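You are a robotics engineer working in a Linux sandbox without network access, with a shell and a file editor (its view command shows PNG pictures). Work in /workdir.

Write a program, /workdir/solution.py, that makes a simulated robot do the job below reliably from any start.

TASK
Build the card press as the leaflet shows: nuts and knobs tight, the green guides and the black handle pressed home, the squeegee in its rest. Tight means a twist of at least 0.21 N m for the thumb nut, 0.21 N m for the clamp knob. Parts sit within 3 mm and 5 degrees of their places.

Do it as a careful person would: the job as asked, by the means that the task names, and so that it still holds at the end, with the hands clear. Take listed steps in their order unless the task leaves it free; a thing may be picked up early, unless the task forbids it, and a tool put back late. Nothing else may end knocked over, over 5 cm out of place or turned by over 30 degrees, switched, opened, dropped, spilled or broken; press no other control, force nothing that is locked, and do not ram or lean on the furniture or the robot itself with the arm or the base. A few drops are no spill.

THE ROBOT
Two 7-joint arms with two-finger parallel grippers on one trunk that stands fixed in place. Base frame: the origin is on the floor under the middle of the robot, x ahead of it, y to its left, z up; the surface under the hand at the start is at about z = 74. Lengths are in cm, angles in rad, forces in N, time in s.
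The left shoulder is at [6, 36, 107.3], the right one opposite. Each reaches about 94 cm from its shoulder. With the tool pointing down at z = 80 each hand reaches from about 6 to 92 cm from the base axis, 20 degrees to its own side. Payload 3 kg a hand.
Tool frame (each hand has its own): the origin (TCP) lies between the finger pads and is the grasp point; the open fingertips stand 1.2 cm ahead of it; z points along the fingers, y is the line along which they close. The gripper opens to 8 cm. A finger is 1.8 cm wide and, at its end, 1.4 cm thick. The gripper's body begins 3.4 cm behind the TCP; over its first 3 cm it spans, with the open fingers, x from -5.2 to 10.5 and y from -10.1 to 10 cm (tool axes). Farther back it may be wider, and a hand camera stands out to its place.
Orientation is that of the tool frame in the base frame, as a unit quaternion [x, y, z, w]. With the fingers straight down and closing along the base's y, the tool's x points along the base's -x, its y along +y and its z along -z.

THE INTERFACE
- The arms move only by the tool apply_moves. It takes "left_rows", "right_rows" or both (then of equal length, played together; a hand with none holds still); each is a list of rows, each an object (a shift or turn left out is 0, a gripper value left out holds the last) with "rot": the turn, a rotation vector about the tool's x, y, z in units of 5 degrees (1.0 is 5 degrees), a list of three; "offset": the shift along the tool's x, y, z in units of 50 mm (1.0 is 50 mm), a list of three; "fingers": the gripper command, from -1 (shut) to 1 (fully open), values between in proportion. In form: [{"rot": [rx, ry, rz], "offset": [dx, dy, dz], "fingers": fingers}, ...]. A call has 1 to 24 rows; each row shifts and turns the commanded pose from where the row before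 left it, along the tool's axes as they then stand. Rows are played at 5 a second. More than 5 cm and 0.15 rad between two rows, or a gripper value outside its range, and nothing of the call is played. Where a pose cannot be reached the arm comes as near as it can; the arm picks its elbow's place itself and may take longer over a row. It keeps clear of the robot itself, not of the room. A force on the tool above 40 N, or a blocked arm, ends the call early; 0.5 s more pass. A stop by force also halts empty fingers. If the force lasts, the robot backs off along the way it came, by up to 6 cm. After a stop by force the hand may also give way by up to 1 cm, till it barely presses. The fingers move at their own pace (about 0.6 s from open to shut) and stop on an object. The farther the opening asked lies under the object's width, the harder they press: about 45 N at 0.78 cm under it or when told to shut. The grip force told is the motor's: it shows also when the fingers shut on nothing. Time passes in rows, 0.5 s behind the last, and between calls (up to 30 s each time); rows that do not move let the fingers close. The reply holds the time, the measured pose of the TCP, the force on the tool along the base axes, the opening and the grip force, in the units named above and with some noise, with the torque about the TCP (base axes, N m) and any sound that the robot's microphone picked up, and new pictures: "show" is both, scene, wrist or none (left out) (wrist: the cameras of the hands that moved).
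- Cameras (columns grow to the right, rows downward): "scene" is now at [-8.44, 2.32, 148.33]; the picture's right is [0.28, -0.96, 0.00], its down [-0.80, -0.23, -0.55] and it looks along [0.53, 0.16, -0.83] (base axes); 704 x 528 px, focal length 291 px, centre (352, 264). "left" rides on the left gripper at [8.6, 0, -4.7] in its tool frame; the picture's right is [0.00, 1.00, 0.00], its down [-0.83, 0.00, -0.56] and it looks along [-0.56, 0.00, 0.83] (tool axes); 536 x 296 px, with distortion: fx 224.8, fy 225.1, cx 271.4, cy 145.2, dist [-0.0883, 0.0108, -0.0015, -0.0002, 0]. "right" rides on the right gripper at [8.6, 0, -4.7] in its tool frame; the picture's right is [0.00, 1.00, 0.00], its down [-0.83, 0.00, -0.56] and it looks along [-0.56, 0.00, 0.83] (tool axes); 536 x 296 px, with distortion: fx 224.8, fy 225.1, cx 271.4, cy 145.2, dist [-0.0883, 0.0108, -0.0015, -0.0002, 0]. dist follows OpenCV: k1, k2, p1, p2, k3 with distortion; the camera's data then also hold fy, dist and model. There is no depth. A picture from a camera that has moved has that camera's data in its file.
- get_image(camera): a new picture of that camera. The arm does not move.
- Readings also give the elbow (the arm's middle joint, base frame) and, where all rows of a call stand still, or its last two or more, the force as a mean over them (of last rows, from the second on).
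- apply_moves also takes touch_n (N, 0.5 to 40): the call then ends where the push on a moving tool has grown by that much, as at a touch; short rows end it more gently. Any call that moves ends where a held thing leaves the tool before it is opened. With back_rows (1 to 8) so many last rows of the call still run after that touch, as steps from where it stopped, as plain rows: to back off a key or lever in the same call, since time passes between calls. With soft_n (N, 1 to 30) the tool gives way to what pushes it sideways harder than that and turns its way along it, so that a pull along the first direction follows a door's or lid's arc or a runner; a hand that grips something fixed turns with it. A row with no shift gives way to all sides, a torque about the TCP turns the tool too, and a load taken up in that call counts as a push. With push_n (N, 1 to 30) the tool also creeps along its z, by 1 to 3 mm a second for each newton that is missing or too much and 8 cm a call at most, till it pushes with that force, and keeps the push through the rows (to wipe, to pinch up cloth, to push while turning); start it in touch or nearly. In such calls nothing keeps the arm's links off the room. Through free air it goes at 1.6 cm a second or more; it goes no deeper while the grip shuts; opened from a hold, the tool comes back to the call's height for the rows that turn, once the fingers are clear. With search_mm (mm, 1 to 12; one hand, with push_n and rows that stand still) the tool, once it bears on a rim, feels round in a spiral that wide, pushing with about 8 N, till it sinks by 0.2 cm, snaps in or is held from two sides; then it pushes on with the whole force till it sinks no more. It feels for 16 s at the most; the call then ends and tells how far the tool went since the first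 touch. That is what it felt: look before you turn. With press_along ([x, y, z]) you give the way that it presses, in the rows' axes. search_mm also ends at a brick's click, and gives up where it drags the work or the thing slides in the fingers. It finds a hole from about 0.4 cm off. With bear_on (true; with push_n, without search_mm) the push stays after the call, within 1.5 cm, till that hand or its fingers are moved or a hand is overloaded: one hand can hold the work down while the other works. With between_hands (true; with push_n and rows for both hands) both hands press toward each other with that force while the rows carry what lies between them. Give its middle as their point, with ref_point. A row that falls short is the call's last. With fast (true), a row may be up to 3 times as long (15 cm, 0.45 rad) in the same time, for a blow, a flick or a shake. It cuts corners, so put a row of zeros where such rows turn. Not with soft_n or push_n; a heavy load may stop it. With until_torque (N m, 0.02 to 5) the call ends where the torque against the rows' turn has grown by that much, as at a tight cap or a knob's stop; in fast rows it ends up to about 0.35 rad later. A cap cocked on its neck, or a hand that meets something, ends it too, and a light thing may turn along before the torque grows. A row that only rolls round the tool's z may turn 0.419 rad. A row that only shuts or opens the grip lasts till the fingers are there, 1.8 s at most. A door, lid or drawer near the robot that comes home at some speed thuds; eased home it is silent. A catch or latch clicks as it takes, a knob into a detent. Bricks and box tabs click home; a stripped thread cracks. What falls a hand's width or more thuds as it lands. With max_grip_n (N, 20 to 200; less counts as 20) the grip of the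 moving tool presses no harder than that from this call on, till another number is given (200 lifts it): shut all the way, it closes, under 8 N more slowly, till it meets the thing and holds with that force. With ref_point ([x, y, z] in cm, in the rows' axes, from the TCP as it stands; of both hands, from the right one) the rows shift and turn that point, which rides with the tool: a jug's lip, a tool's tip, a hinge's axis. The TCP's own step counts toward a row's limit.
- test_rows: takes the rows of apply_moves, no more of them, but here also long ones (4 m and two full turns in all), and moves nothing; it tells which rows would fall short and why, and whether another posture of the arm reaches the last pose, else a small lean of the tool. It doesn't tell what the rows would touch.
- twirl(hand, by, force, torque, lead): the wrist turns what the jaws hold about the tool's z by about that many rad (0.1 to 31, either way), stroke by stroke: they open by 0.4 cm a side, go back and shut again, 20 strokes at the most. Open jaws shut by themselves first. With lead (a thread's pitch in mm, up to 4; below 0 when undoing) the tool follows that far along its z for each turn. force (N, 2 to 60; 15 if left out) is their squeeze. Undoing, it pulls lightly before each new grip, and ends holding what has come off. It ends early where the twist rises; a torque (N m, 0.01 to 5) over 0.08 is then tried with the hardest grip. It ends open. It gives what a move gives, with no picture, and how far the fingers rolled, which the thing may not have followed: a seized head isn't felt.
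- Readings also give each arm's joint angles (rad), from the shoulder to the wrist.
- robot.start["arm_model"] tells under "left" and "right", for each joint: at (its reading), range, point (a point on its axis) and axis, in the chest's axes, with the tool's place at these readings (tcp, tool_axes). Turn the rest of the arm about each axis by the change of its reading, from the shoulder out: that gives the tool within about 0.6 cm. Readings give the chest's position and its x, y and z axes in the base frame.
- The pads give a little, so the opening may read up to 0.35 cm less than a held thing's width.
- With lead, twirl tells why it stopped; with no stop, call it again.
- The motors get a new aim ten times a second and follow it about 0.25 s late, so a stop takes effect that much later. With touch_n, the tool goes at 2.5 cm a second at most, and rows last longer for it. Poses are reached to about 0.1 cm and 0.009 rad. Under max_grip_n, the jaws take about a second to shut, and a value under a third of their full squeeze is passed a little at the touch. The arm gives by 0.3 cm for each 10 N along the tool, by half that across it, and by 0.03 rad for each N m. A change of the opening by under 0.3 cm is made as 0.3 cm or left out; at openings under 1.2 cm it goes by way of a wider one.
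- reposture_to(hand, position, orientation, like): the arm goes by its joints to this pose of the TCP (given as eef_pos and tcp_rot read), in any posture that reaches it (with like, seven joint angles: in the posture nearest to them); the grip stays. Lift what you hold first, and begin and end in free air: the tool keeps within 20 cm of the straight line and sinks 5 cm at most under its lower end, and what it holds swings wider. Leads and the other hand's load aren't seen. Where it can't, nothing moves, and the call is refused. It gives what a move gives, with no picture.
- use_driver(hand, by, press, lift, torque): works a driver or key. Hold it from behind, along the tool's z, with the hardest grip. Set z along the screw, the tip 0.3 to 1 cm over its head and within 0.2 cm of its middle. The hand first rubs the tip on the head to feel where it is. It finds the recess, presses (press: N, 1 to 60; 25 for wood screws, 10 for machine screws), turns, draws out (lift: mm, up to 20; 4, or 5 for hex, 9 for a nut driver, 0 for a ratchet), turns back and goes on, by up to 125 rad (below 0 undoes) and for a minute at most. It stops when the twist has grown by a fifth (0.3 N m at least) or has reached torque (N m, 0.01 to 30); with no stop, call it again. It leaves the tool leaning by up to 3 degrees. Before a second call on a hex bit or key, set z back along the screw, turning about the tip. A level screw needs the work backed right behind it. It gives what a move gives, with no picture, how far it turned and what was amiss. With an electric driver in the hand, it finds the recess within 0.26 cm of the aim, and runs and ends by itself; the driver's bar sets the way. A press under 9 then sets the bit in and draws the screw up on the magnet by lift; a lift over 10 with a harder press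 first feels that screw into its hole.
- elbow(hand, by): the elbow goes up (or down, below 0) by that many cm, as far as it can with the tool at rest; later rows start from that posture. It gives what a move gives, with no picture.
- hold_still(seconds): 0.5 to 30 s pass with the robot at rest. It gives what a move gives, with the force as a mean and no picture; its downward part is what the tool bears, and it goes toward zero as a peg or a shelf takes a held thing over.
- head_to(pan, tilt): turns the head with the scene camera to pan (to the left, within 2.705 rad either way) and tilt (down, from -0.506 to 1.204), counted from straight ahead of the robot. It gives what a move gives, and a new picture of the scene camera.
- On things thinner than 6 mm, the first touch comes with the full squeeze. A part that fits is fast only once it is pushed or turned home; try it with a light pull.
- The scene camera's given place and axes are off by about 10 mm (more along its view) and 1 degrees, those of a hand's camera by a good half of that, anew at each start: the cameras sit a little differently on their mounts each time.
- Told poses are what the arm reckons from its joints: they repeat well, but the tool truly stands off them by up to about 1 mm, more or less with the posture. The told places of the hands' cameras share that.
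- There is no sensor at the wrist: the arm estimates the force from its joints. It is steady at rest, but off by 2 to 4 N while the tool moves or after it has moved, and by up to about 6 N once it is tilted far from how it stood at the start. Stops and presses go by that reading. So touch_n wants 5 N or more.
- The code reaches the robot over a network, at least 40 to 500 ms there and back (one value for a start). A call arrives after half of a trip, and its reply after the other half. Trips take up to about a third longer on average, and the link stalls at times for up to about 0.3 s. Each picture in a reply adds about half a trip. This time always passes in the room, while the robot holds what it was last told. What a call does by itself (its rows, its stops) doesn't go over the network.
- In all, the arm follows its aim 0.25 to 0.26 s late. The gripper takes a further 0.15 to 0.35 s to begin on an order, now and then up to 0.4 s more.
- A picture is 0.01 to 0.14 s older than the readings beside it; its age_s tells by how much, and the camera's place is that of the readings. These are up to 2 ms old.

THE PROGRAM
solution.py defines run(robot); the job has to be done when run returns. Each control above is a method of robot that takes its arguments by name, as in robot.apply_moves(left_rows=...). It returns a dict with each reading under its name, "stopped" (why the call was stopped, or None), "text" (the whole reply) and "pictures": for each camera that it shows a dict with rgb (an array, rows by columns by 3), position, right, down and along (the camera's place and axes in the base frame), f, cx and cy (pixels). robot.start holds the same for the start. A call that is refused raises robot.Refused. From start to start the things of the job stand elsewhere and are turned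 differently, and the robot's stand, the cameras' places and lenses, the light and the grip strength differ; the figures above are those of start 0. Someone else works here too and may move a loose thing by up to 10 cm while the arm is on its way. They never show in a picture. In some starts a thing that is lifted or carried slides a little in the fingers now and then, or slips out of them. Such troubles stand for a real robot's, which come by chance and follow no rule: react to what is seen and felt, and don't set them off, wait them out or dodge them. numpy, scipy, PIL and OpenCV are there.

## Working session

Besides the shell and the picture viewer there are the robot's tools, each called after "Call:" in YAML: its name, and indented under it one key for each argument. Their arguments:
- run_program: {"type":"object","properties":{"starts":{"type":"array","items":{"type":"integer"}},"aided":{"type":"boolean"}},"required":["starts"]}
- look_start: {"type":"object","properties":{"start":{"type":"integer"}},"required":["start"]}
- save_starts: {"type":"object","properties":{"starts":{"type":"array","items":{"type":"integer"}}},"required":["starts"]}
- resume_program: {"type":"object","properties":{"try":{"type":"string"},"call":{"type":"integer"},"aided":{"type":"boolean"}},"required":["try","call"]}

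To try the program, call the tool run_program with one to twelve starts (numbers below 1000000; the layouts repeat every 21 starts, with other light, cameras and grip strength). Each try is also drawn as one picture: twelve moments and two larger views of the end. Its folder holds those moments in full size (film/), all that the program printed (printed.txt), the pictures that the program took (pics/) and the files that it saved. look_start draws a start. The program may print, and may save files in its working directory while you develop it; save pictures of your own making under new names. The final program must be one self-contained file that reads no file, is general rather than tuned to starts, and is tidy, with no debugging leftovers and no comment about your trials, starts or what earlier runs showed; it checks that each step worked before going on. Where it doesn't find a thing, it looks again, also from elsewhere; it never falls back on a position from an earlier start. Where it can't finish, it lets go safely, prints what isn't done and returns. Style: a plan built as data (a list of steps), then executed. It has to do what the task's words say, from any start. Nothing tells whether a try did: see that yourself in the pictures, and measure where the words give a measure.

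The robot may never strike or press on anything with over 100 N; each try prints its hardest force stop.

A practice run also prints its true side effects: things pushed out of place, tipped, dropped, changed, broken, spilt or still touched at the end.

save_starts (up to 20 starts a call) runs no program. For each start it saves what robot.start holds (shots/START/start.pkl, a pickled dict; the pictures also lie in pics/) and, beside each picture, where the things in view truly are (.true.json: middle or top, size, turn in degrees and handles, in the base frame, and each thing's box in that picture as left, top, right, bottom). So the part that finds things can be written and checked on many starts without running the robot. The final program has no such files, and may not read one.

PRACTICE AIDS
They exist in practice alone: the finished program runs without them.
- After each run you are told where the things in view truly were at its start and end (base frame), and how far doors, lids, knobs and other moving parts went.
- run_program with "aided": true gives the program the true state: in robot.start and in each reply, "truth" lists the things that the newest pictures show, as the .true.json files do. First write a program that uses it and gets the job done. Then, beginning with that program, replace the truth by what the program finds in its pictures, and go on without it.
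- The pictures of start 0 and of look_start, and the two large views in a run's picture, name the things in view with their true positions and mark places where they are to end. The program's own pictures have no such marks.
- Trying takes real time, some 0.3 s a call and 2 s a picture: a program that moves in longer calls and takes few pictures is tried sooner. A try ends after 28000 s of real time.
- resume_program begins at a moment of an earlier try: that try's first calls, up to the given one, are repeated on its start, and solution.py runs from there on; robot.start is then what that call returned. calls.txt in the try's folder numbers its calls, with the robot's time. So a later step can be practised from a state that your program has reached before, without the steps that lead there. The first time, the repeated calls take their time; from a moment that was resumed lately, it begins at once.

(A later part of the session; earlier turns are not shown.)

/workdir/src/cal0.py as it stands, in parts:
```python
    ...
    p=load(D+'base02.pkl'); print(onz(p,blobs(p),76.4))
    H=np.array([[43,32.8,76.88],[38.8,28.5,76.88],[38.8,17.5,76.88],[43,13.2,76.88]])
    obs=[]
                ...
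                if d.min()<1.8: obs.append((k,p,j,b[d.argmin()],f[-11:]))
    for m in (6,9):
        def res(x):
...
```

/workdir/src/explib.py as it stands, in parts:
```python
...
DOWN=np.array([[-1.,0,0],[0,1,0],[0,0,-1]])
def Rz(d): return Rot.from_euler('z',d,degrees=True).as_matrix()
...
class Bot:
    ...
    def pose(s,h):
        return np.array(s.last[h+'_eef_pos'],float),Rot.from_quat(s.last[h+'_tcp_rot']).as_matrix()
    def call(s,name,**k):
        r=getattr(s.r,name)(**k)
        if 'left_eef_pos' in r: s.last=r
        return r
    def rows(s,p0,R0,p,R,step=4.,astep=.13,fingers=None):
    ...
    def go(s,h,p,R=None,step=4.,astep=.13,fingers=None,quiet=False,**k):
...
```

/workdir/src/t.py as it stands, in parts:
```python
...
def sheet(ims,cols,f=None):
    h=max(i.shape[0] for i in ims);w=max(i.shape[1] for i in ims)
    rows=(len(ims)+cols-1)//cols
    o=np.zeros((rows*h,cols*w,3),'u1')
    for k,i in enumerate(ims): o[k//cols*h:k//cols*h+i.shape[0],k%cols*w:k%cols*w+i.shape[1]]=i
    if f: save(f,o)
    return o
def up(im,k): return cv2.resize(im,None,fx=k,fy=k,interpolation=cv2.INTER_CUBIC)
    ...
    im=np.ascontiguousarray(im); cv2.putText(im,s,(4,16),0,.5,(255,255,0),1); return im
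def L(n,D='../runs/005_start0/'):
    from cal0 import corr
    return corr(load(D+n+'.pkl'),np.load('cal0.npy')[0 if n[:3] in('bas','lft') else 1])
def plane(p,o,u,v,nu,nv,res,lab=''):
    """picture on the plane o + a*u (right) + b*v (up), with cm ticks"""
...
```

View /workdir/v/a.png

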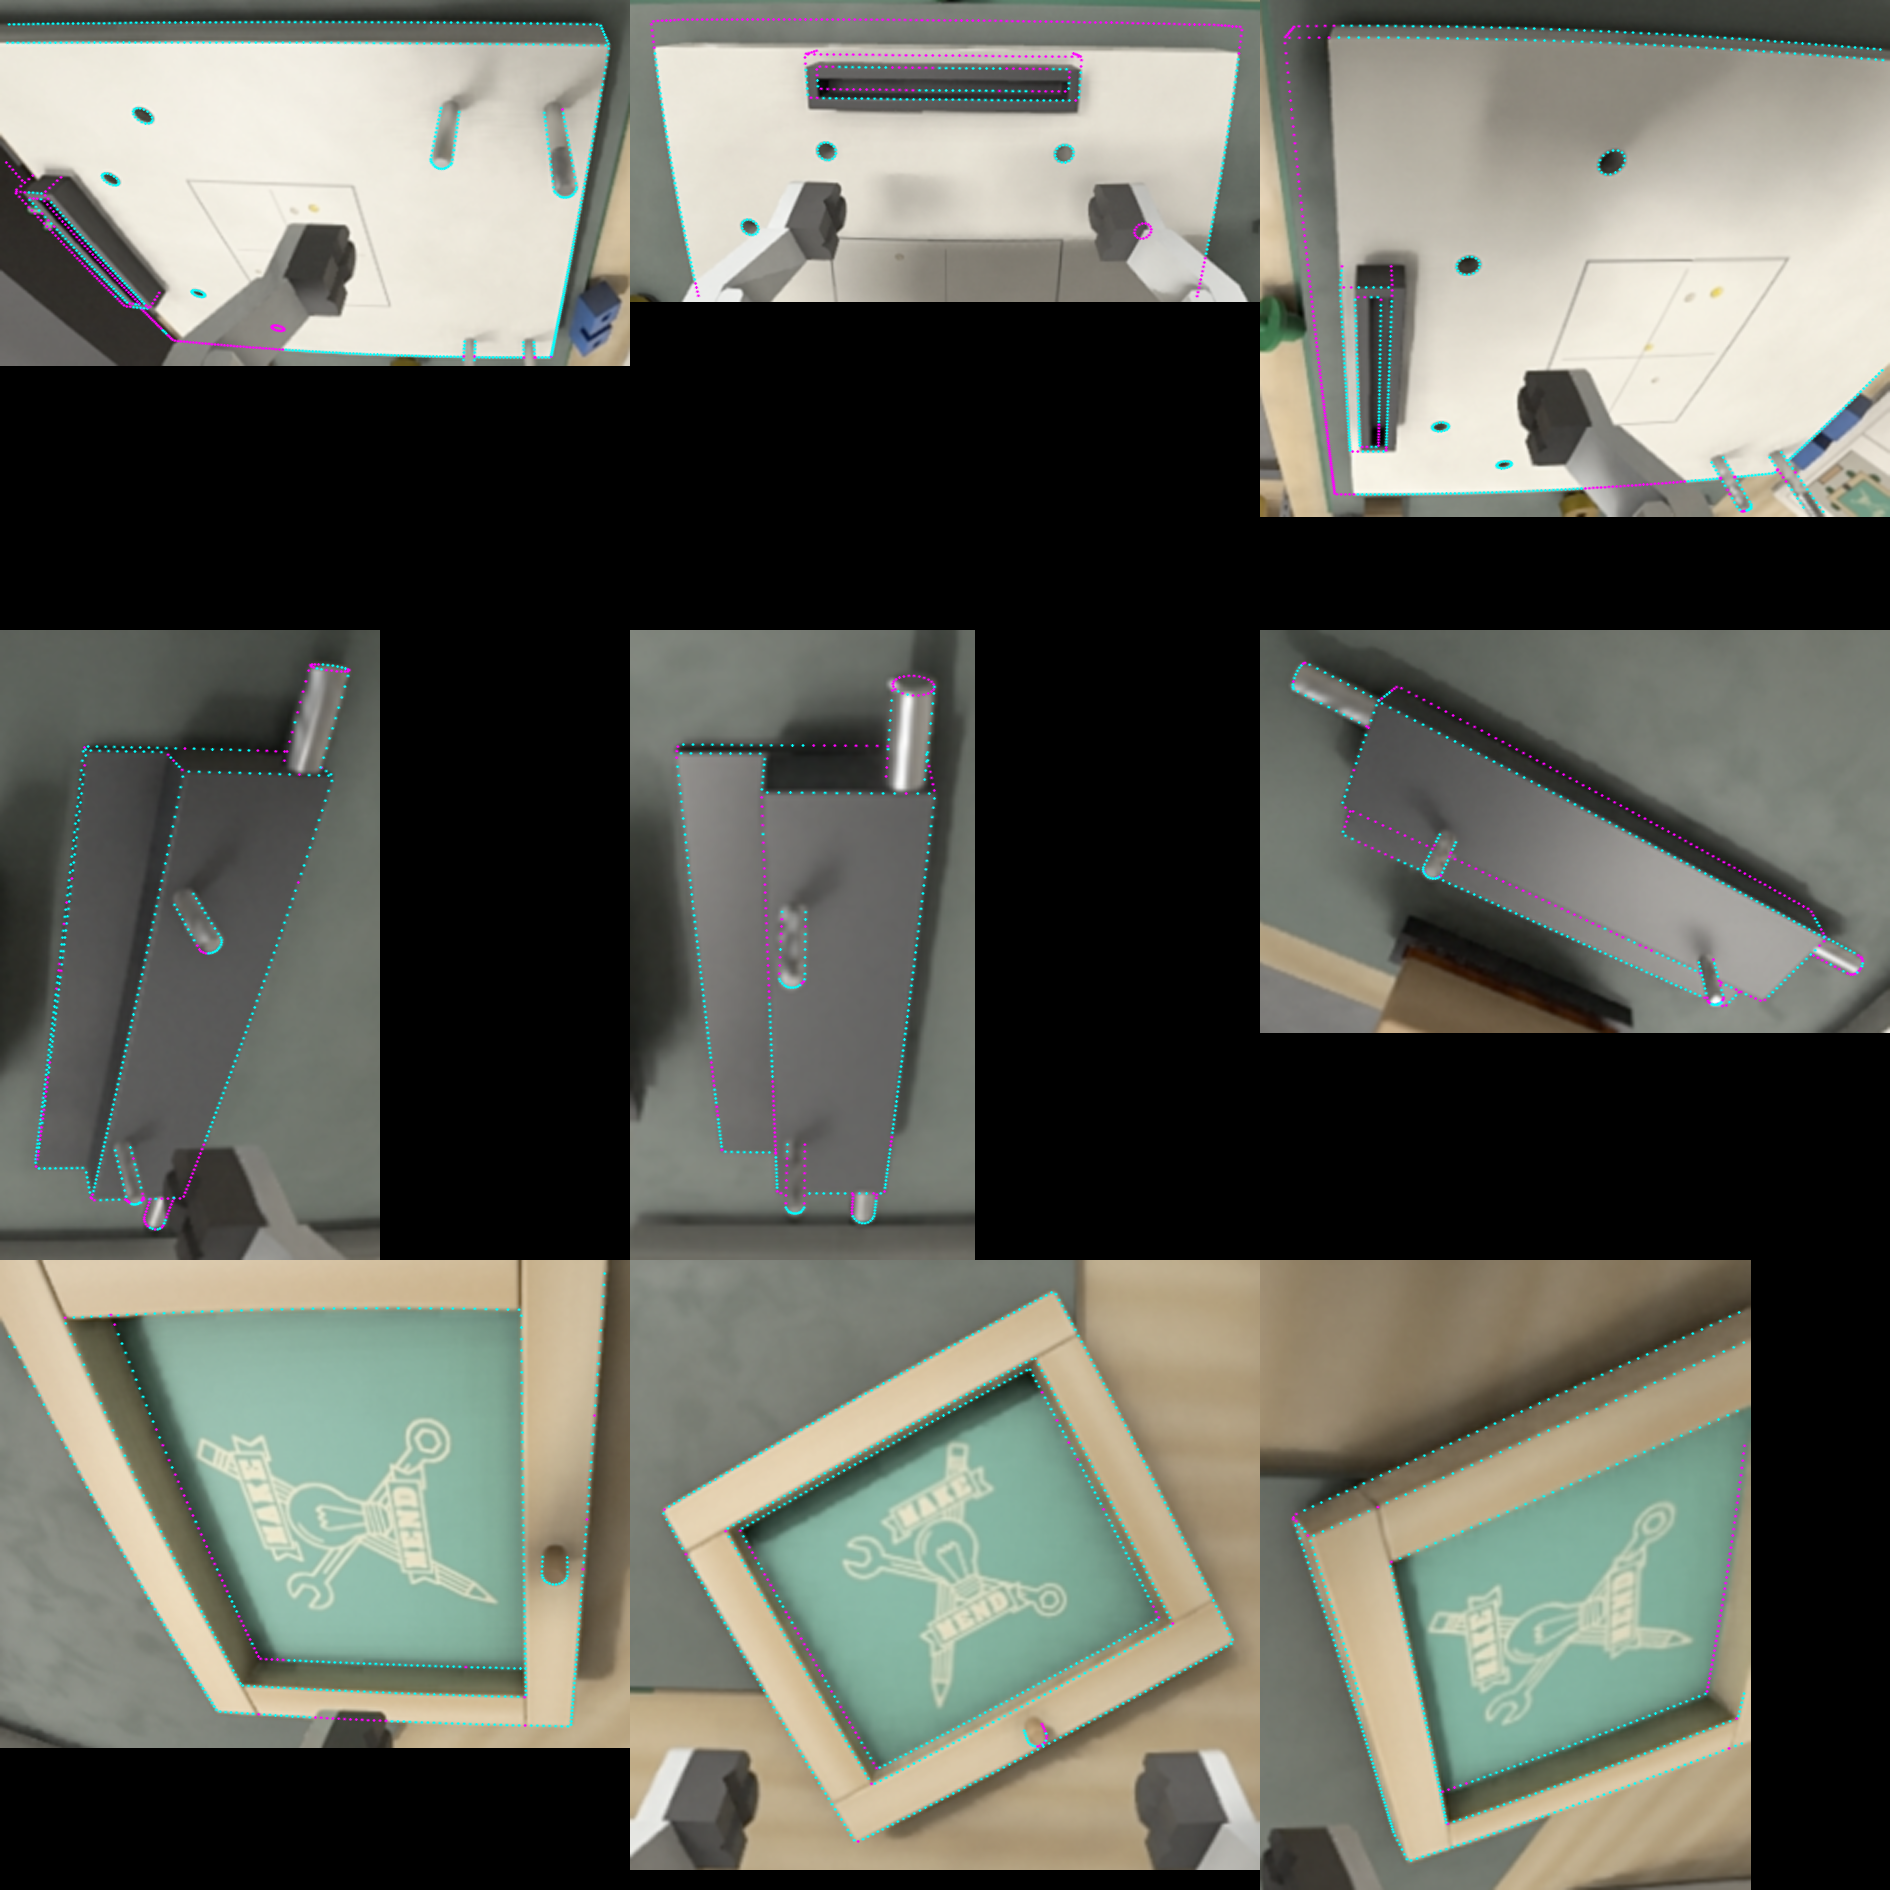

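View /workdir/v/b.png

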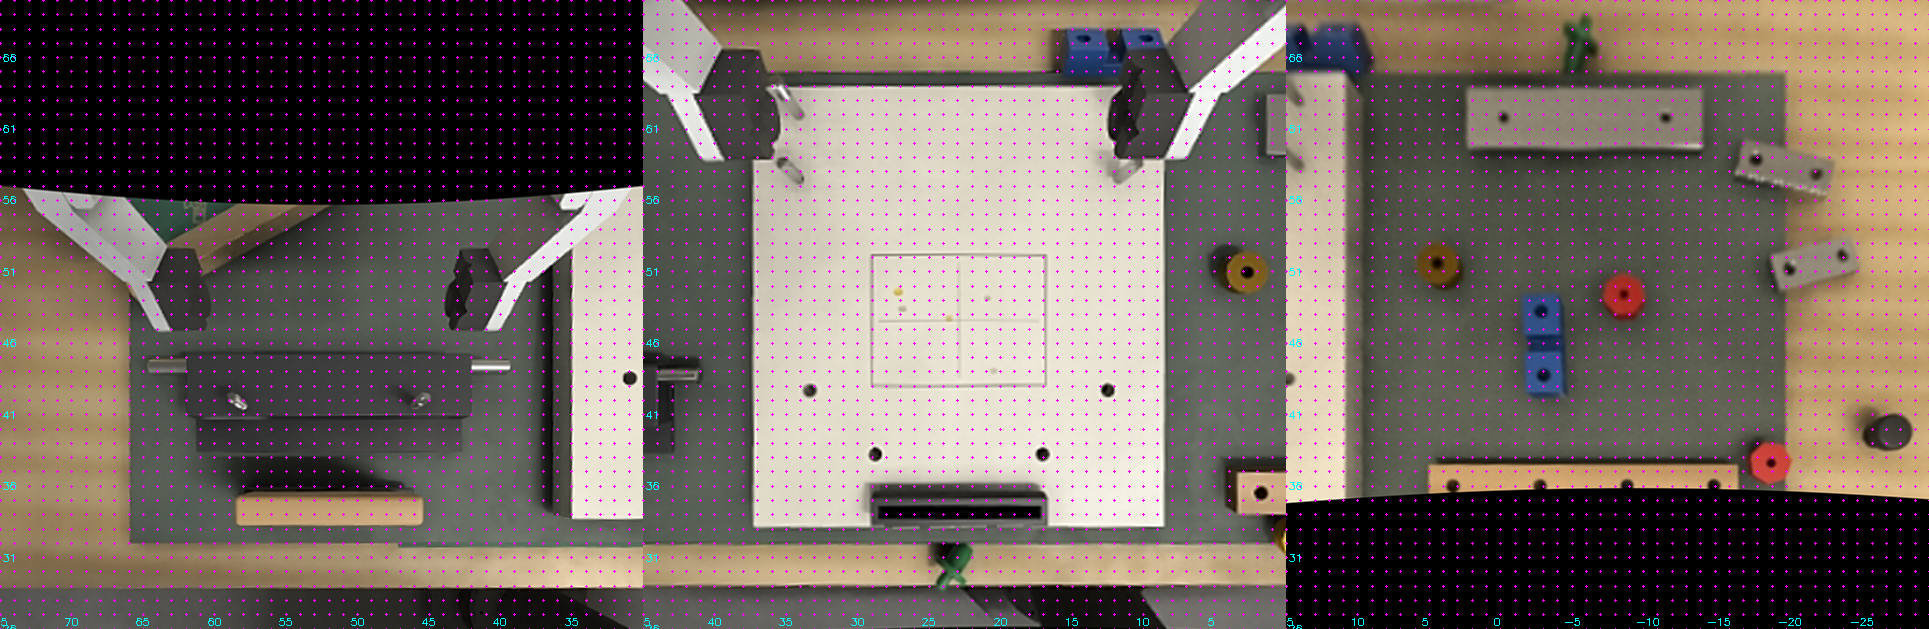

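Call:
run_program:
  starts: [1]

```text
start 1: the program ran to its end; ended at 105 s after 72 calls; force stops 0; side effects: none; picture: runs/006_start1/film.png
truly, at the start (base frame, cm): bearing block middle [51.5, -7.0, 75.9], turned -90.0 degrees; bearing cover middle [61.2, -13.1, 75.3], turned 100.0 degrees; bearing block middle [51.5, -13.0, 75.9], turned -90.0 degrees; bearing cover middle [45.8, -37.1, 74.4], turned 41.0 degrees; hinge beam middle [41.5, 42.0, 77.1], turned -90.0 degrees; small screen middle [56.0, 38.6, 76.3], turned -74.0 degrees; clamp bar middle [63.0, -26.6, 75.3], turned 44.0 degrees; card squeegee middle [33.6, 48.7, 77.6], turned 83.0 degrees; thumb nut middle [61.2, -7.4, 75.6], turned 76.0 degrees; thumb nut middle [43.3, -7.1, 75.6], turned -93.0 degrees; clamp knob middle [31.1, -19.4, 75.1], turned -127.0 degrees; clamp knob middle [49.1, -34.9, 74.9], turned -159.0 degrees; screen guide middle [32.9, -8.5, 76.2], turned 16.0 degrees; screen guide middle [41.4, -17.8, 76.0], turned 73.0 degrees; screen guide middle [34.3, -27.1, 76.0], turned 154.0 degrees; screen guide middle [33.2, -31.7, 75.1], turned 172.0 degrees
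truly, at the end (base frame, cm): bearing block middle [51.5, -7.0, 75.9], turned -90.0 degrees; bearing cover middle [61.2, -13.1, 75.3], turned 100.0 degrees; bearing block middle [51.5, -13.0, 75.9], turned -90.0 degrees; bearing cover middle [45.8, -37.1, 74.4], turned 41.0 degrees; hinge beam middle [41.5, 42.0, 77.1], turned -90.0 degrees; small screen middle [56.0, 38.6, 76.3], turned -74.0 degrees; clamp bar middle [63.0, -26.6, 75.3], turned 44.0 degrees; card squeegee middle [33.6, 48.7, 77.6], turned 83.0 degrees; thumb nut middle [61.2, -7.4, 75.6], turned 76.0 degrees; thumb nut middle [43.3, -7.1, 75.6], turned -93.0 degrees; clamp knob middle [31.1, -19.4, 75.1], turned -127.0 degrees; clamp knob middle [49.1, -34.9, 74.9], turned -159.0 degrees; screen guide middle [32.9, -8.5, 76.2], turned 16.0 degrees; screen guide middle [41.4, -17.8, 76.0], turned 73.0 degrees; screen guide middle [34.3, -27.1, 76.0], turned 154.0 degrees; screen guide middle [33.2, -31.7, 75.1], turned 172.0 degrees
 [ 0.01  0.1  -0.02] [ 0.01  0.03 -0.29] F [0.0, -0.5, 0.7] t 65.0 
go left [ 50.    16.29 116.38] err [-0.05 -0.19 -0.02] [-0.03  0.07 -0.22] F [-0.6, 0.0, 2.6] t 67.6 
go right [ 50.  -5. 105.] err [ 0.06  0.01 -0.02] [0.11 0.11 0.  ] F [1.4, 0.7, -0.8] t 71.5 
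go left [ 50.    16.29 116.38] err [ 0.04  0.15 -0.05] [ 0.01 -0.03  0.29] F [-0.4, -2.4, 1.3] t 73.2 
go left [ 50.     8.29 110.42] err [-0.08  0.03  0.03] [0.01 0.11 0.21] F [0.9, -0.1, 0.9] t 74.9 
go left [ 50.  30. 105.] err [ 0.17 -0.03  0.  ] [-0.21 -0.11 -0.21] F [0.7, -2.0, 0.2] t 77.2 
go right [ 50.  -5. 105.] err [ 0.02 -0.07 -0.06] [-0.41  0.24 -0.16] F [1.7, 2.6, -2.0] t 80.5 
go right [ 50.   0. 105.] err [-0.03  0.08  0.14] [0.   0.   0.23] F [0.5, 0.0, -0.8] t 83.9 
go left [ 50.    11.29 109.42] err [ 0.02 -0.01  0.1 ] [ 0.01 -0.18  0.  ] F [0.6, 0.4, -0.6] t 85.6 
go left [ 50.  12. 105.] err [-0.03 -0.01 -0.1 ] [-0.16 -0.08  0.08] F [-1.4, -0.5, 1.3] t 89.4 
grip left 4.5 4.51 0.0 F [-1.6, -0.3, 1.4] 
go left [ 50.   6. 105.] err [ 0.02  0.05 -0.02] [ 0.16  0.16 -0.  ] F [-2.5, -0.2, 0.0] t 93.9 
go left [ 50.   3. 105.] err [-0.04  0.05  0.08] [ 0.16  0.16 -0.  ] F [-0.3, -0.7, 0.1] t 96.2 
go left [ 50.    1.5 105. ] err [-0.03 -0.09 -0.04] [-0.32 -0.   -0.  ] F [0.4, -0.3, 0.1] t 98.0 
go left [ 50.    0.5 105. ] err [ 0.01  0.08 -0.01] [ 0.32 -0.32 -0.  ] F [-0.3, -0.8, 1.9] t 99.4 
go left [ 50.   0. 105.] err [-0.01 -0.01 -0.04] [-0.16  0.16 -0.  ] F [-0.1, -0.7, 1.0] t 100.8 
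go left [ 50.  -1. 105.] err [ 0.01 -0.08  0.05] [-0.16  0.08 -0.08] F [-1.6, -0.1, 2.4] t 102.3 
clock: 102.3
left_eef_pos: [50.01, -1.08, 105.05]
left_tcp_rot: [0.706, 0.0, -0.001, 0.708]
left_ft_force: [-1.6, -0.1, 2.4]
left_ft_torque: [0.23, 0.27, 0.06]
left_grip_width: 4.51
left_gripper_force: 0.0
left_joint angles: [2.168, -1.628, -1.632, 2.477, -0.126, 0.066, -3.098]
left_elbow: [30.49, 57.4, 105.0]
right_eef_pos: [49.97, 0.08, 105.1]
right_tcp_rot: [0.501, -0.499, -0.501, -0.499]
right_ft_force: [0.8, 1.1, 0.5]
right_ft_torque: [-0.02, 0.47, 0.07]
right_grip_width: 2.99
right_gripper_force: 0.0
right_joint angles: [-0.227, 0.147, 0.616, 2.363, 1.829, 1.278, -2.539]
right_elbow: [18.11, -33.89, 137.61]
left joints allow a turn about the tool's z of: [0.873, -6.109]
chest position: [-0.02, -0.0, 107.29]
chest axes: [[1.0, 0.0, 0.0], [0.0, 1.0, 0.0], [0.0, 0.0, 1.0]]
head pan, tilt: [0.079, 0.935]
go left [ 50.  12. 105.] err [-0.01  0.06  0.05] [ 0.16  0.08 -0.24] F [1.5, -3.9, 0.9] t 104.6
```

```bash
cd /workdir/src; sed -e "s#005_start0#006_start1#; s/cal0.npy/cal1.npy/; s/\[43,13.2,76.88\]\])/[43,13.2,76.88]])-[0,10,0]/; s/for m in (6,9)/for m in (6,)/; /base02.pkl/d" cal0.py > cal1.py; python3 cal1.py | head -7; sed -i "s/np.load('cal0.npy')/np.load('cal0.npy' if '005' in D else 'cal1.npy')/" t.py; python3 -c "
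from t import *
X,Y,Z=np.eye(3); D='../runs/006_start1/'
M=lambda n:L(n,D)
a=sheet([plane(M('lfth00'),[64,-5,102],-X,Z,28,28,.045,'x-z'),plane(M('lfth02'),[64,-5,102],-X,Z,28,28,.045,'y-z'),plane(M('lfth04'),[64,-5,102],-X,Z,28,28,.045,'x-z'),
plane(M('lfth01'),[55,-5,103],-X,Z,17,17,.0275,'x-z'),plane(M('lfth03'),[57,-4.1,102],-X,Z,14,14,.0225,'y-z'),plane(M('lfth06'),[62,-4,93],-X,Z,24,24,.039,'front')],3,'../v/a.png')
sheet([up(M(f'part0{i}')['rgb'][::-1,::-1][98:198,215:315],3) for i in range(3)],3,'../v/b.png')
for n in ('lfth00','lfth01','lfth03','lfth06'): print(M(n)['position'],M(n)['state']['right_eef_pos'])
"
```

```text
[[43.128 22.713 76.874]
 [38.922 18.479 76.845]
 [38.817  7.524 76.821]
 [42.942  3.209 76.809]]
[[-0.079  0.31   0.755 -0.005  0.002  0.014]
 [-0.282 -0.8    0.261 -0.004 -0.001  0.004]]
0.45084059962377887
[ 50.018  24.415 112.288] [50.04, -5.0, 104.97]
[ 50.086  16.337 106.234] [50.02, -5.0, 104.98]
[ 50.087  10.407 106.222] [50.02, -4.96, 105.0]
[ 50.01   19.297 105.284] [49.97, 0.08, 105.1]
```

View /workdir/v/a.png

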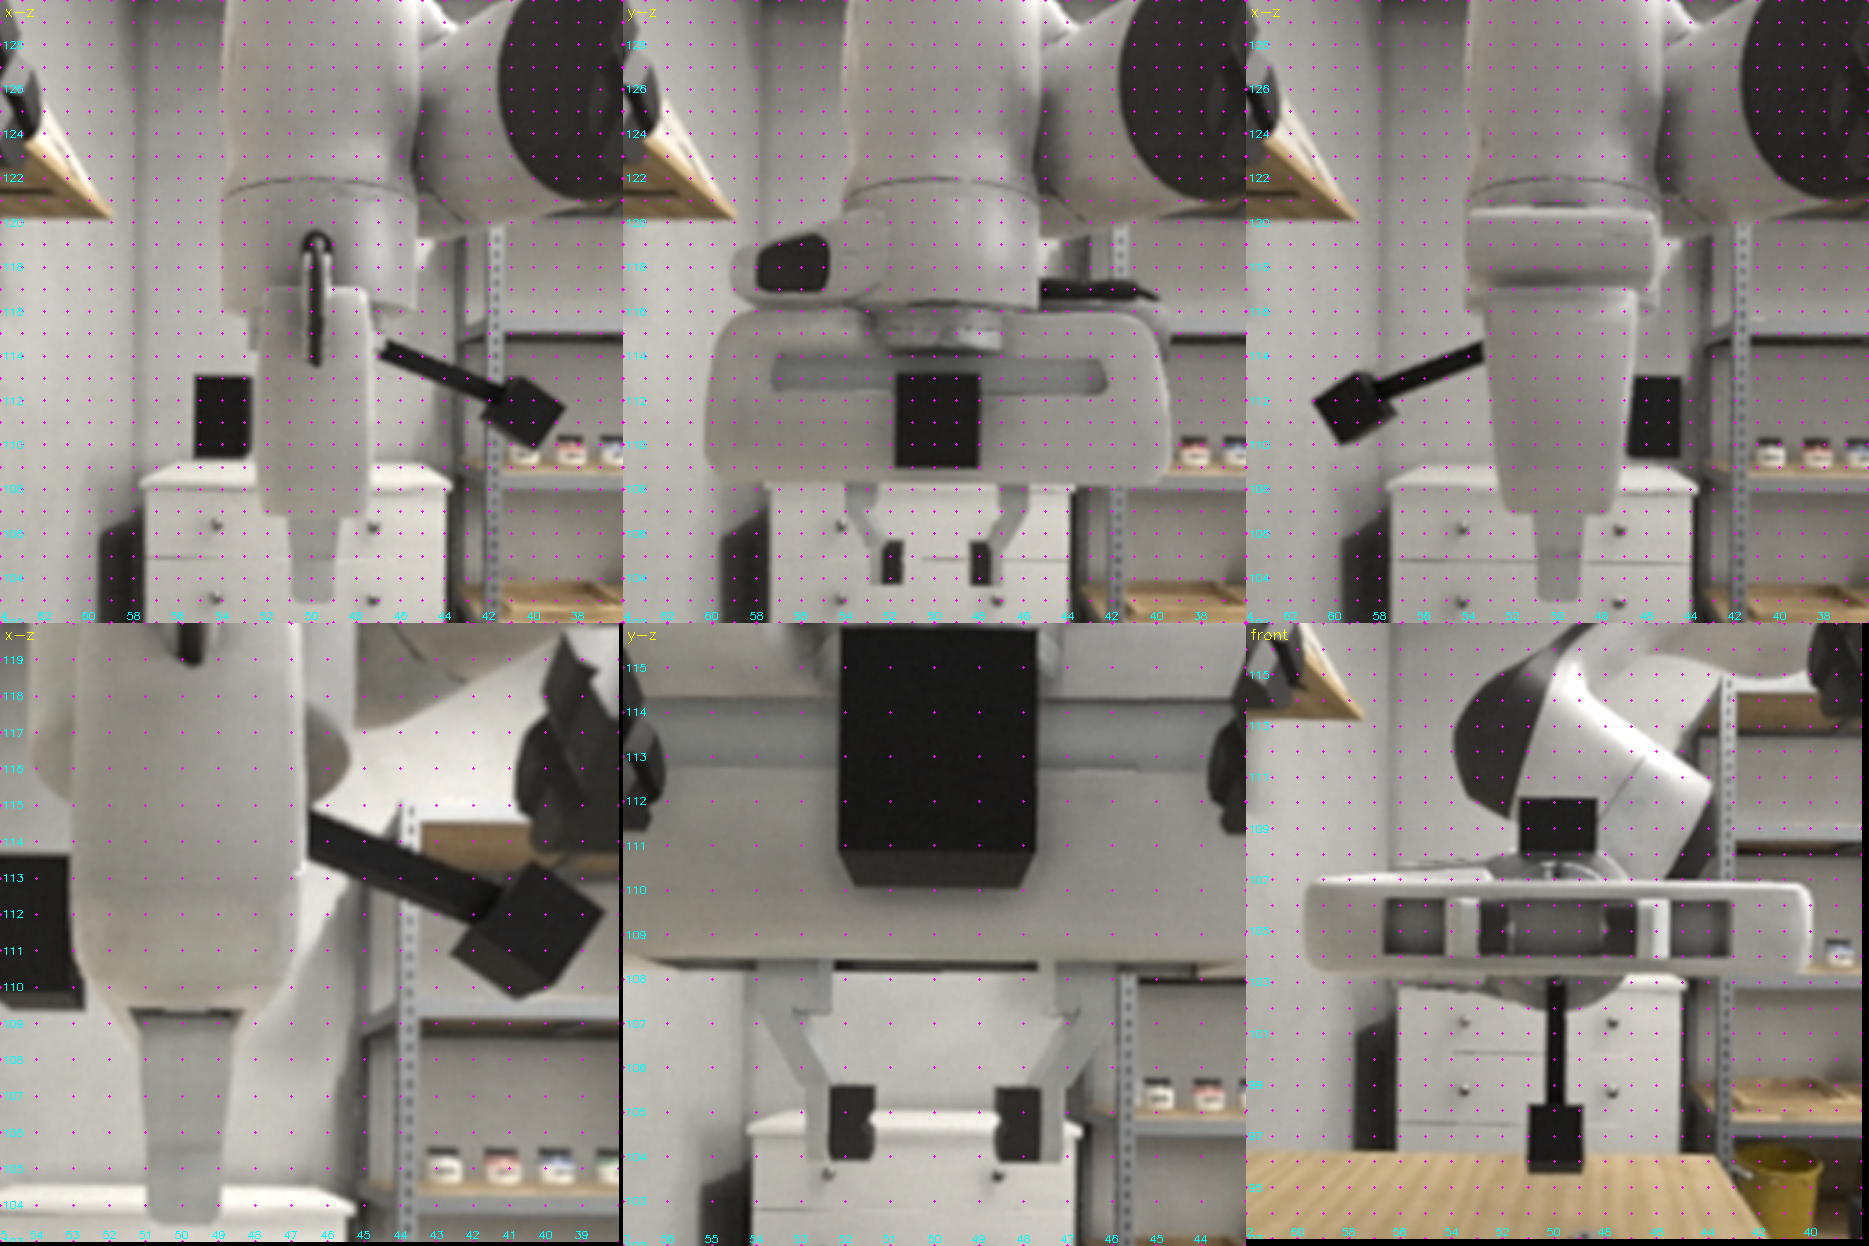

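View /workdir/v/b.png

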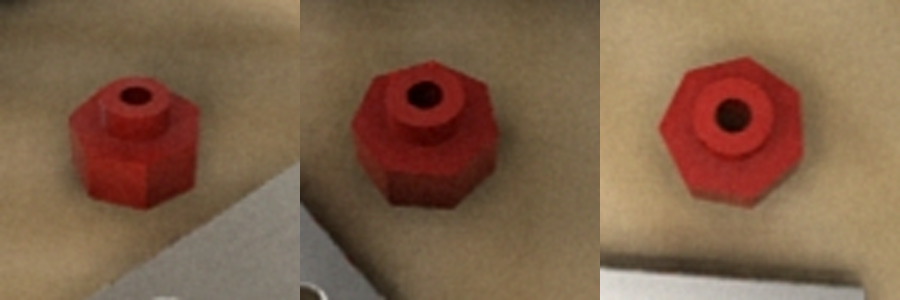

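```bash
cd /workdir; cat src/explib.py > solution.py; cat >> solution.py <<'EOF'
def run(robot):
    np.set_printoptions(precision=3,suppress=True,linewidth=200)
    b=Bot(robot); h='left'; print(time.ctime())
    def cp(p):
        T=np.eye(4);T[:3,:3]=Rot.from_matrix(np.stack([p['right'],p['down'],p['along']],1)).as_matrix();T[:3,3]=p['position'];return T
    M=np.eye(4);M[:3,3]=[8.67,.11,-4.78];M[:3,:3]=Rot.from_matrix(np.array([[0,1,0],[-.8270,0,-.5622],[-.5622,0,.8270]]).T).as_matrix()
    def tool(): return cp(robot.get_image(camera=h)['pictures'][h])@np.linalg.inv(M)
    def show(s,p,R):
        T=tool(); p1,R1=b.pose(h)
        print(s,'cam',T[:3,3]-p,np.degrees(Rot.from_matrix(T[:3,:3]@R.T).as_rotvec()),'read',p1-p,np.degrees(Rot.from_matrix(R1@R.T).as_rotvec()),b.last[h+'_ft_force'],b.last[h+'_ft_torque']); return T
    cp_,cR=b.pose(h)
    for tgt,yaw in [([50,30,90],0),([55,10,90],-40),([45,20,88],-40)]:
        p=np.array(tgt,float);R=Rz(yaw)@DOWN
        b.call('apply_moves',left_rows=b.rows(cp_,cR,p,R)); cp_,cR=p,R
        show('moved',p,R);show('again',p,R)
        b.call('hold_still',seconds=1);show('held ',p,R)
        b.call('apply_moves',left_rows=[{}]);T=show('zero ',p,R)
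        for i in range(3):
            p2=cp_+p-T[:3,3];R2=R@T[:3,:3].T@cR
            b.call('apply_moves',left_rows=b.rows(cp_,cR,p2,R2)); cp_,cR=p2,R2
            T=show('corr ',p,R)
        for i in range(3):
            b.call('apply_moves',left_rows=[{'offset':[0,0,.05]}]*4);cp_=cp_+cR[:,2];p=p+R[:,2]
            show('down ',p,R)
    r=robot.test_rows(left_rows=b.rows(cp_,cR,np.array([20,42,79.]),DOWN));print({k:v for k,v in r.items() if k!='truth'})
    r=robot.test_rows(left_rows=b.rows(cp_,cR,np.array([40,42,79.]),DOWN));print({k:v for k,v in r.items() if k!='truth'})
    for x in (35,30,26,22,45):
        b.go(h,[x,42,88],DOWN);print(b.last['left_joint angles'],b.last['left_elbow'])
    print(time.ctime())
EOF
```

```text
(no output)
```

Call:
run_program:
  starts: [2,3]
  aided: true

```text
start 2: the program ran to its end; ended at 42 s after 64 calls; force stops 0; side effects: none; picture: runs/007_start2/film.png
truly, at the start (base frame, cm): bearing block middle [43.7, -6.8, 75.9], turned -168.0 degrees; bearing cover middle [56.0, -35.8, 74.4], turned -84.0 degrees; bearing block middle [39.9, -16.9, 75.9], turned 171.0 degrees; bearing cover middle [46.5, -25.0, 75.3], turned -90.0 degrees; hinge beam middle [36.5, 42.0, 77.1], turned -90.0 degrees; small screen middle [57.8, 48.6, 76.3], turned -176.0 degrees; clamp bar middle [56.0, -16.0, 75.3], turned -90.0 degrees; card squeegee middle [30.0, 42.0, 77.8], turned -90.0 degrees; thumb nut middle [34.8, -5.7, 75.6], turned 46.0 degrees; thumb nut middle [49.1, -7.5, 75.6], turned 178.0 degrees; clamp knob middle [65.2, -19.3, 74.9], turned -114.0 degrees; clamp knob middle [61.6, -11.8, 74.9], turned 126.0 degrees; screen guide middle [35.2, -11.4, 76.0], turned -2.0 degrees; screen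 guide middle [32.1, -36.5, 75.1], turned -63.0 degrees; screen guide middle [33.2, -31.2, 75.1], turned -120.0 degrees; screen guide middle [38.5, -31.7, 75.1], turned 152.0 degrees
truly, at the end (base frame, cm): bearing block middle [43.7, -6.8, 75.9], turned -168.0 degrees; bearing cover middle [56.0, -35.8, 74.4], turned -84.0 degrees; bearing block middle [39.9, -16.9, 75.9], turned 171.0 degrees; bearing cover middle [46.5, -25.0, 75.3], turned -90.0 degrees; hinge beam middle [36.5, 42.0, 77.1], turned -90.0 degrees; small screen middle [57.8, 48.6, 76.3], turned -176.0 degrees; clamp bar middle [56.0, -16.0, 75.3], turned -90.0 degrees; card squeegee middle [30.0, 42.0, 77.8], turned -90.0 degrees; thumb nut middle [34.8, -5.7, 75.6], turned 46.0 degrees; thumb nut middle [49.1, -7.5, 75.6], turned 178.0 degrees; clamp knob middle [65.2, -19.3, 74.9], turned -114.0 degrees; clamp knob middle [61.6, -11.8, 74.9], turned 126.0 degrees; screen guide middle [35.2, -11.4, 76.0], turned -2.0 degrees; screen guide middle [32.1, -36.5, 75.1], turned -63.0 degrees; screen guide middle [33.2, -31.2, 75.1], turned -120.0 degrees; screen guide middle [38.5, -31.7, 75.1], turned 152.0 degrees
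 [0.9, 0.0, 1.1] [0.24, 0.03, 0.26]
zero  cam [-0.027 -0.046  0.008] [ 0.025 -0.008 -0.091] read [-0.01 -0.08  0.02] [-0.039 -0.108 -0.133] [0.9, 0.1, 1.2] [0.24, 0.04, 0.26]
corr  cam [-0.028  0.082  0.   ] [-0.002 -0.002 -0.089] read [-0.04  0.04 -0.01] [-0.039 -0.108 -0.133] [1.2, -0.2, 1.0] [0.15, 0.05, 0.11]
corr  cam [-0.019 -0.047 -0.002] [ 0.016  0.006 -0.095] read [-0.02 -0.07  0.01] [ 0.     0.    -0.133] [1.3, 0.1, 0.8] [0.09, 0.13, 0.08]
corr  cam [-0.018 -0.037  0.018] [0.012 0.007 0.424] read [-0.02 -0.06  0.01] [-0.039 -0.108  0.376] [1.2, -0.2, 0.6] [0.13, 0.17, 0.1]
down  cam [-0.029 -0.046  0.004] [0.036 0.019 0.42 ] read [-0.02 -0.06 -0.01] [0.    0.    0.376] [-0.1, -0.9, 1.9] [0.04, 0.05, 0.21]
down  cam [-0.01  -0.059  0.026] [0.021 0.016 0.408] read [ 0.01 -0.08  0.03] [0.    0.    0.376] [0.8, 0.0, 1.7] [0.06, 0.13, 0.28]
down  cam [ 0.018 -0.019 -0.016] [0.02  0.035 0.403] read [ 0.01 -0.02  0.  ] [0.    0.    0.376] [0.8, 0.2, 2.1] [-0.01, 0.07, 0.29]
{'stopped': None, 'text': 'left hand would fall short: row 6, 7, 8, 9 (row 6: joint 4 at its end (1 is at the shoulder); short by 3.0 cm and 0.052 rad; no clear posture reaches the last pose from here; it does with the tool turned by [-0.367, 0.367, 0.0] rad about the base axes)', 'left hand would fall short': 'row 6, 7, 8, 9 (row 6: joint 4 at its end (1 is at the shoulder); short by 3.0 cm and 0.052 rad; no clear posture reaches the last pose from here; it does with the tool turned by [-0.367, 0.367, 0.0] rad about the base axes)', 'pictures': {}}
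{'stopped': None, 'text': 'every row is in reach', 'every row is in reach': '', 'pictures': {}}
go left [35. 42. 88.] err [-0.02 -0.03 -0.04] [ 0.11 -0.11 -0.11] F [-0.1, 0.9, 1.3] t 37.7 
[0.197, -0.386, -0.539, 3.035, -0.435, 0.476, 0.08] [1.6, 41.21, 139.22]
go left [30. 42. 88.] err [ 2.95 -0.03 -0.02] [ 0.11 -0.11 -0.11] F [0.6, 0.9, 0.5] t 38.8 
[0.571, -0.684, -1.108, 3.035, -1.005, 0.735, 0.431] [-4.38, 51.5, 134.12]
go left [26. 42. 88.] err [ 6.99  0.   -0.01] [ 0.11 -0.11  0.  ] F [1.0, 0.5, 0.0] t 39.5 
[0.571, -0.682, -1.107, 3.035, -1.002, 0.735, 0.429] [-4.42, 51.4, 134.09]
go left [22. 42. 88.] err [10.99  0.   -0.01] [ 0.11 -0.11  0.  ] F [1.0, 0.5, 0.0] t 40.3 
[0.571, -0.682, -1.107, 3.035, -1.002, 0.735, 0.429] [-4.42, 51.4, 134.09]
go left [45. 42. 88.] err [-0.02  0.05 -0.05] [0.   0.11 0.11] F [1.0, 0.9, 0.4] t 42.4 
[1.204, -0.368, -1.478, 2.704, -0.698, 0.592, 0.342] [9.91, 48.91, 137.09]
Sun Jan  3 08:24:45 2027

start 3: the program ran to its end; ended at 66 s after 64 calls; force stops 0; side effects: none; picture: runs/007_start3/film.png
truly, at the start (base frame, cm): bearing block middle [48.6, -7.2, 75.9], turned 168.0 degrees; bearing cover middle [51.5, -19.0, 75.3], turned -90.0 degrees; bearing block middle [55.2, -13.3, 75.9], turned 111.0 degrees; bearing cover middle [46.4, -36.6, 74.4], turned 178.0 degrees; hinge beam middle [41.5, 42.0, 77.1], turned -90.0 degrees; small screen middle [57.8, 46.2, 76.3], turned -97.0 degrees; clamp bar middle [65.1, -36.3, 74.4], turned 159.0 degrees; card squeegee middle [35.0, 42.0, 77.8], turned -90.0 degrees; thumb nut middle [31.0, -5.7, 75.1], turned -15.0 degrees; thumb nut middle [42.9, -5.4, 75.6], turned -17.0 degrees; clamp knob middle [59.9, -23.5, 75.8], turned -177.0 degrees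; clamp knob middle [69.7, -17.7, 74.9], turned -15.0 degrees; screen guide middle [55.8, -4.7, 76.0], turned -115.0 degrees; screen guide middle [67.6, -12.5, 75.1], turned 29.0 degrees; screen guide middle [37.1, -29.0, 76.0], turned 127.0 degrees; screen guide middle [71.9, -31.2, 75.1], turned 27.0 degrees
truly, at the end (base frame, cm): bearing block middle [48.6, -7.2, 75.9], turned 168.0 degrees; bearing cover middle [51.5, -19.0, 75.3], turned -90.0 degrees; bearing block middle [55.2, -13.3, 75.9], turned 111.0 degrees; bearing cover middle [46.4, -36.6, 74.4], turned 178.0 degrees; hinge beam middle [41.5, 42.0, 77.1], turned -90.0 degrees; small screen middle [57.8, 46.2, 76.3], turned -97.0 degrees; clamp bar middle [65.1, -36.3, 74.4], turned 159.0 degrees; card squeegee middle [35.0, 42.0, 77.8], turned -90.0 degrees; thumb nut middle [31.0, -5.7, 75.1], turned -15.0 degrees; thumb nut middle [42.9, -5.4, 75.6], turned -17.0 degrees; clamp knob middle [59.9, -23.5, 75.8], turned -177.0 degrees; clamp knob middle [69.7, -17.7, 74.9], turned -15.0 degrees; screen guide middle [55.8, -4.7, 76.0], turned -115.0 degrees; screen guide middle [67.6, -12.5, 75.1], turned 29.0 degrees; screen guide middle [37.1, -29.0, 76.0], turned 127.0 degrees; screen guide middle [71.9, -31.2, 75.1], turned 27.0 degrees
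071 0.025 0.022] [-0.257 -0.053 -0.142] read [ 0.06  0.02 -0.01] [-0.147 -0.068 -0.24 ] [-0.9, 0.3, 0.0] [-0.16, -0.19, 0.04]
corr  cam [-0.01   0.02   0.017] [ 0.245 -0.009 -0.114] read [-0.04  0.   -0.02] [ 0.402  0.098 -0.133] [-0.6, 0.2, -0.9] [-0.13, -0.09, 0.05]
corr  cam [-0.019 -0.054 -0.002] [-0.232 -0.049  0.368] read [-0.02 -0.09 -0.04] [-0.147 -0.068  0.376] [-0.6, 0.1, -1.4] [-0.11, -0.05, 0.06]
corr  cam [-0.031  0.031 -0.007] [ 0.265  0.008 -0.118] read [-0.03  0.01 -0.02] [ 0.294  0.137 -0.133] [-0.5, -0.1, -0.9] [0.0, -0.01, -0.1]
down  cam [-0.032  0.022 -0.048] [ 0.268  0.017 -0.119] read [-0.03  0.   -0.1 ] [ 0.294  0.137 -0.24 ] [-0.7, -0.4, -0.4] [-0.02, -0.08, 0.08]
down  cam [ 0.027 -0.    -0.037] [ 0.25   0.022 -0.123] read [ 0.02 -0.02 -0.09] [ 0.402  0.098 -0.133] [-1.6, -0.6, -1.0] [-0.08, -0.2, 0.15]
down  cam [ 0.008 -0.011 -0.035] [ 0.238  0.011 -0.123] read [-0.02 -0.04 -0.1 ] [ 0.401  0.098 -0.24 ] [-1.0, -1.0, -1.5] [0.0, -0.2, 0.09]
{'stopped': None, 'text': 'left hand would fall short: row 6, 7, 8, 9 (row 6: joint 4 at its end (1 is at the shoulder); short by 2.9 cm and 0.052 rad; no clear posture reaches the last pose from here; it does with the tool turned by [-0.367, 0.367, 0.0] rad about the base axes)', 'left hand would fall short': 'row 6, 7, 8, 9 (row 6: joint 4 at its end (1 is at the shoulder); short by 2.9 cm and 0.052 rad; no clear posture reaches the last pose from here; it does with the tool turned by [-0.367, 0.367, 0.0] rad about the base axes)', 'pictures': {}}
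{'stopped': None, 'text': 'every row is in reach', 'every row is in reach': '', 'pictures': {}}
go left [35. 42. 88.] err [-0.04  0.   -0.04] [-0.34  0.   -0.11] F [-1.6, 0.8, -1.1] t 61.0 
[0.229, -0.391, -0.581, 3.033, -0.456, 0.485, 0.091] [1.51, 41.7, 139.1]
go left [30. 42. 88.] err [ 3.12  0.06 -0.05] [-0.23  0.   -0.11] F [-1.0, 0.1, -1.0] t 62.4 
[0.565, -0.663, -1.098, 3.032, -0.977, 0.716, 0.412] [-3.99, 51.0, 134.48]
go left [26. 42. 88.] err [ 7.13  0.09 -0.05] [-0.34  0.   -0.11] F [-1.0, -0.2, -1.0] t 63.5 
[0.565, -0.661, -1.098, 3.032, -0.976, 0.716, 0.41] [-3.99, 51.0, 134.48]
go left [22. 42. 88.] err [11.13  0.09 -0.05] [-0.34  0.   -0.11] F [-1.2, -0.1, -1.0] t 64.5 
[0.565, -0.661, -1.098, 3.032, -0.976, 0.716, 0.41] [-3.99, 51.0, 134.48]
go left [45. 42. 88.] err [ 0.12 -0.01  0.08] [ 0.11  0.   -0.11] F [-2.5, 0.2, -0.9] t 66.1 
[1.19, -0.34, -1.456, 2.705, -0.656, 0.578, 0.314] [10.01, 48.0, 137.39]
Sun Jan  3 08:24:55 2027
```

```bash
cd /workdir; head -21 runs/007_start2/printed.txt | cut -c1-130; head -15 runs/007_start3/printed.txt | cut -c1-60
```

```text
Sun Jan  3 08:24:17 2027
moved cam [-0.074 -0.006  0.112] [-0.018 -0.076  0.035] read [-0.06 -0.04  0.09] [-0.115 -0.115  0.   ] [0.9, 0.4, 1.4] [0.02, 0.1
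again cam [-0.077 -0.002  0.105] [ 0.012 -0.033  0.044] read [-0.06 -0.04  0.09] [-0.115 -0.115  0.   ] [0.9, 0.4, 1.4] [0.02, 0.1
held  cam [-0.075 -0.031  0.   ] [0.079 0.062 0.018] read [-0.04 -0.04  0.  ] [0. 0. 0.] [0.4, 0.4, 1.4] [-0.05, 0.13, 0.29]
zero  cam [-0.075 -0.031 -0.01 ] [0.079 0.064 0.018] read [-0.04 -0.04  0.  ] [0. 0. 0.] [0.5, 0.3, 1.4] [-0.04, 0.14, 0.29]
corr  cam [ 0.034 -0.04  -0.001] [0.073 0.07  0.025] read [ 0.04 -0.04  0.01] [0. 0. 0.] [-0.4, 0.2, 0.9] [0.02, 0.01, 0.18]
corr  cam [ 0.026 -0.041  0.012] [0.071 0.054 0.024] read [ 0.04 -0.04  0.01] [0. 0. 0.] [-0.3, 0.2, 0.9] [0.02, 0.02, 0.17]
corr  cam [0.036 0.07  0.012] [0.068 0.054 0.027] read [0.05 0.05 0.  ] [0. 0. 0.] [-0.1, -0.4, 1.1] [0.11, 0.1, 0.27]
down  cam [-0.004  0.048  0.002] [0.071 0.054 0.013] read [0.03 0.03 0.01] [0. 0. 0.] [0.4, 0.6, 0.9] [0.04, 0.13, 0.24]
down  cam [0.017 0.04  0.024] [0.074 0.041 0.023] read [0.03 0.05 0.02] [0. 0. 0.] [0.2, 1.0, 1.3] [-0.13, 0.01, 0.25]
down  cam [0.008 0.049 0.066] [0.062 0.029 0.022] read [0.04 0.04 0.05] [0. 0. 0.] [0.2, 0.5, 1.0] [-0.01, 0.05, 0.24]
moved cam [-0.049 -0.092  0.015] [ 0.113  0.207 -0.125] read [-0.06 -0.11  0.01] [0.039 0.108 0.014] [0.3, 0.8, 0.3] [0.02, 0.13, 
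again cam [-0.05  -0.051 -0.008] [ 0.128  0.221 -0.129] read [-0.06 -0.11  0.01] [0.039 0.108 0.014] [0.3, 0.8, 0.3] [0.02, 0.13, 
held  cam [-0.048 -0.042 -0.001] [ 0.096  0.19  -0.028] read [-0.05 -0.05 -0.02] [0.039 0.108 0.014] [0.4, 0.4, 0.6] [0.15, 0.16, 
zero  cam [-0.048 -0.042 -0.001] [ 0.098  0.19  -0.03 ] read [-0.05 -0.05 -0.02] [0.039 0.108 0.014] [0.4, 0.4, 0.7] [0.16, 0.16, 
corr  cam [ 0.061 -0.023 -0.012] [ 0.104  0.188 -0.04 ] read [ 0.04 -0.04 -0.03] [0.078 0.215 0.014] [0.0, 0.3, 0.6] [0.08, 0.0, 0
corr  cam [-0.084  0.059  0.018] [ 0.122 -0.344 -0.036] read [-0.08  0.04  0.02] [-0.01  -0.362  0.014] [0.5, -0.6, 0.4] [0.13, -0
corr  cam [ 0.072 -0.027  0.001] [-0.426  0.184 -0.038] read [ 0.07 -0.05  0.01] [-0.431  0.157  0.014] [0.4, -0.3, 0.6] [0.12, 0.
down  cam [ 0.072 -0.044 -0.012] [-0.386  0.176 -0.039] read [ 0.08 -0.07  0.01] [-0.431  0.157  0.014] [1.0, 0.1, 1.0] [0.05, 0.1
down  cam [ 0.065 -0.065  0.033] [-0.414  0.153 -0.029] read [ 0.09 -0.09  0.05] [-0.431  0.157  0.014] [-0.2, -0.6, 1.9] [0.25, 0
down  cam [ 0.074 -0.065  0.012] [-0.402  0.153 -0.041] read [ 0.09 -0.07  0.02] [-0.431  0.157  0.014] [0.6, -0.2, 0.6] [0.13, 0.
Sun Jan  3 08:24:17 2027
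moved cam [-0.006 -0.006 -0.024] [-0.101 -0.041  0.148] read
again cam [-0.008 -0.016 -0.027] [-0.086 -0.017  0.137] read
held  cam [-0.008 -0.016 -0.017] [-0.09  -0.021  0.142] read
zero  cam [-0.008 -0.016 -0.017] [-0.09  -0.021  0.142] read
corr  cam [-0.008 -0.016 -0.017] [-0.09  -0.021  0.142] read
corr  cam [-0.008 -0.013 -0.014] [-0.096 -0.037 -0.361] read
corr  cam [0.071 0.042 0.052] [ 0.194 -0.013  0.103] read [0
down  cam [0.068 0.029 0.077] [0.208 0.021 0.077] read [0.07
down  cam [0.069 0.048 0.058] [0.214 0.008 0.07 ] read [0.08
down  cam [0.049 0.056 0.058] [0.18  0.013 0.071] read [0.08
moved cam [-0.031 -0.007  0.001] [-0.285 -0.025 -0.144] read
again cam [-0.029  0.005  0.002] [-0.287 -0.029 -0.126] read
held  cam [-0.029  0.005  0.001] [-0.283 -0.025 -0.125] read
zero  cam [-0.029  0.005  0.001] [-0.283 -0.027 -0.124] read
```

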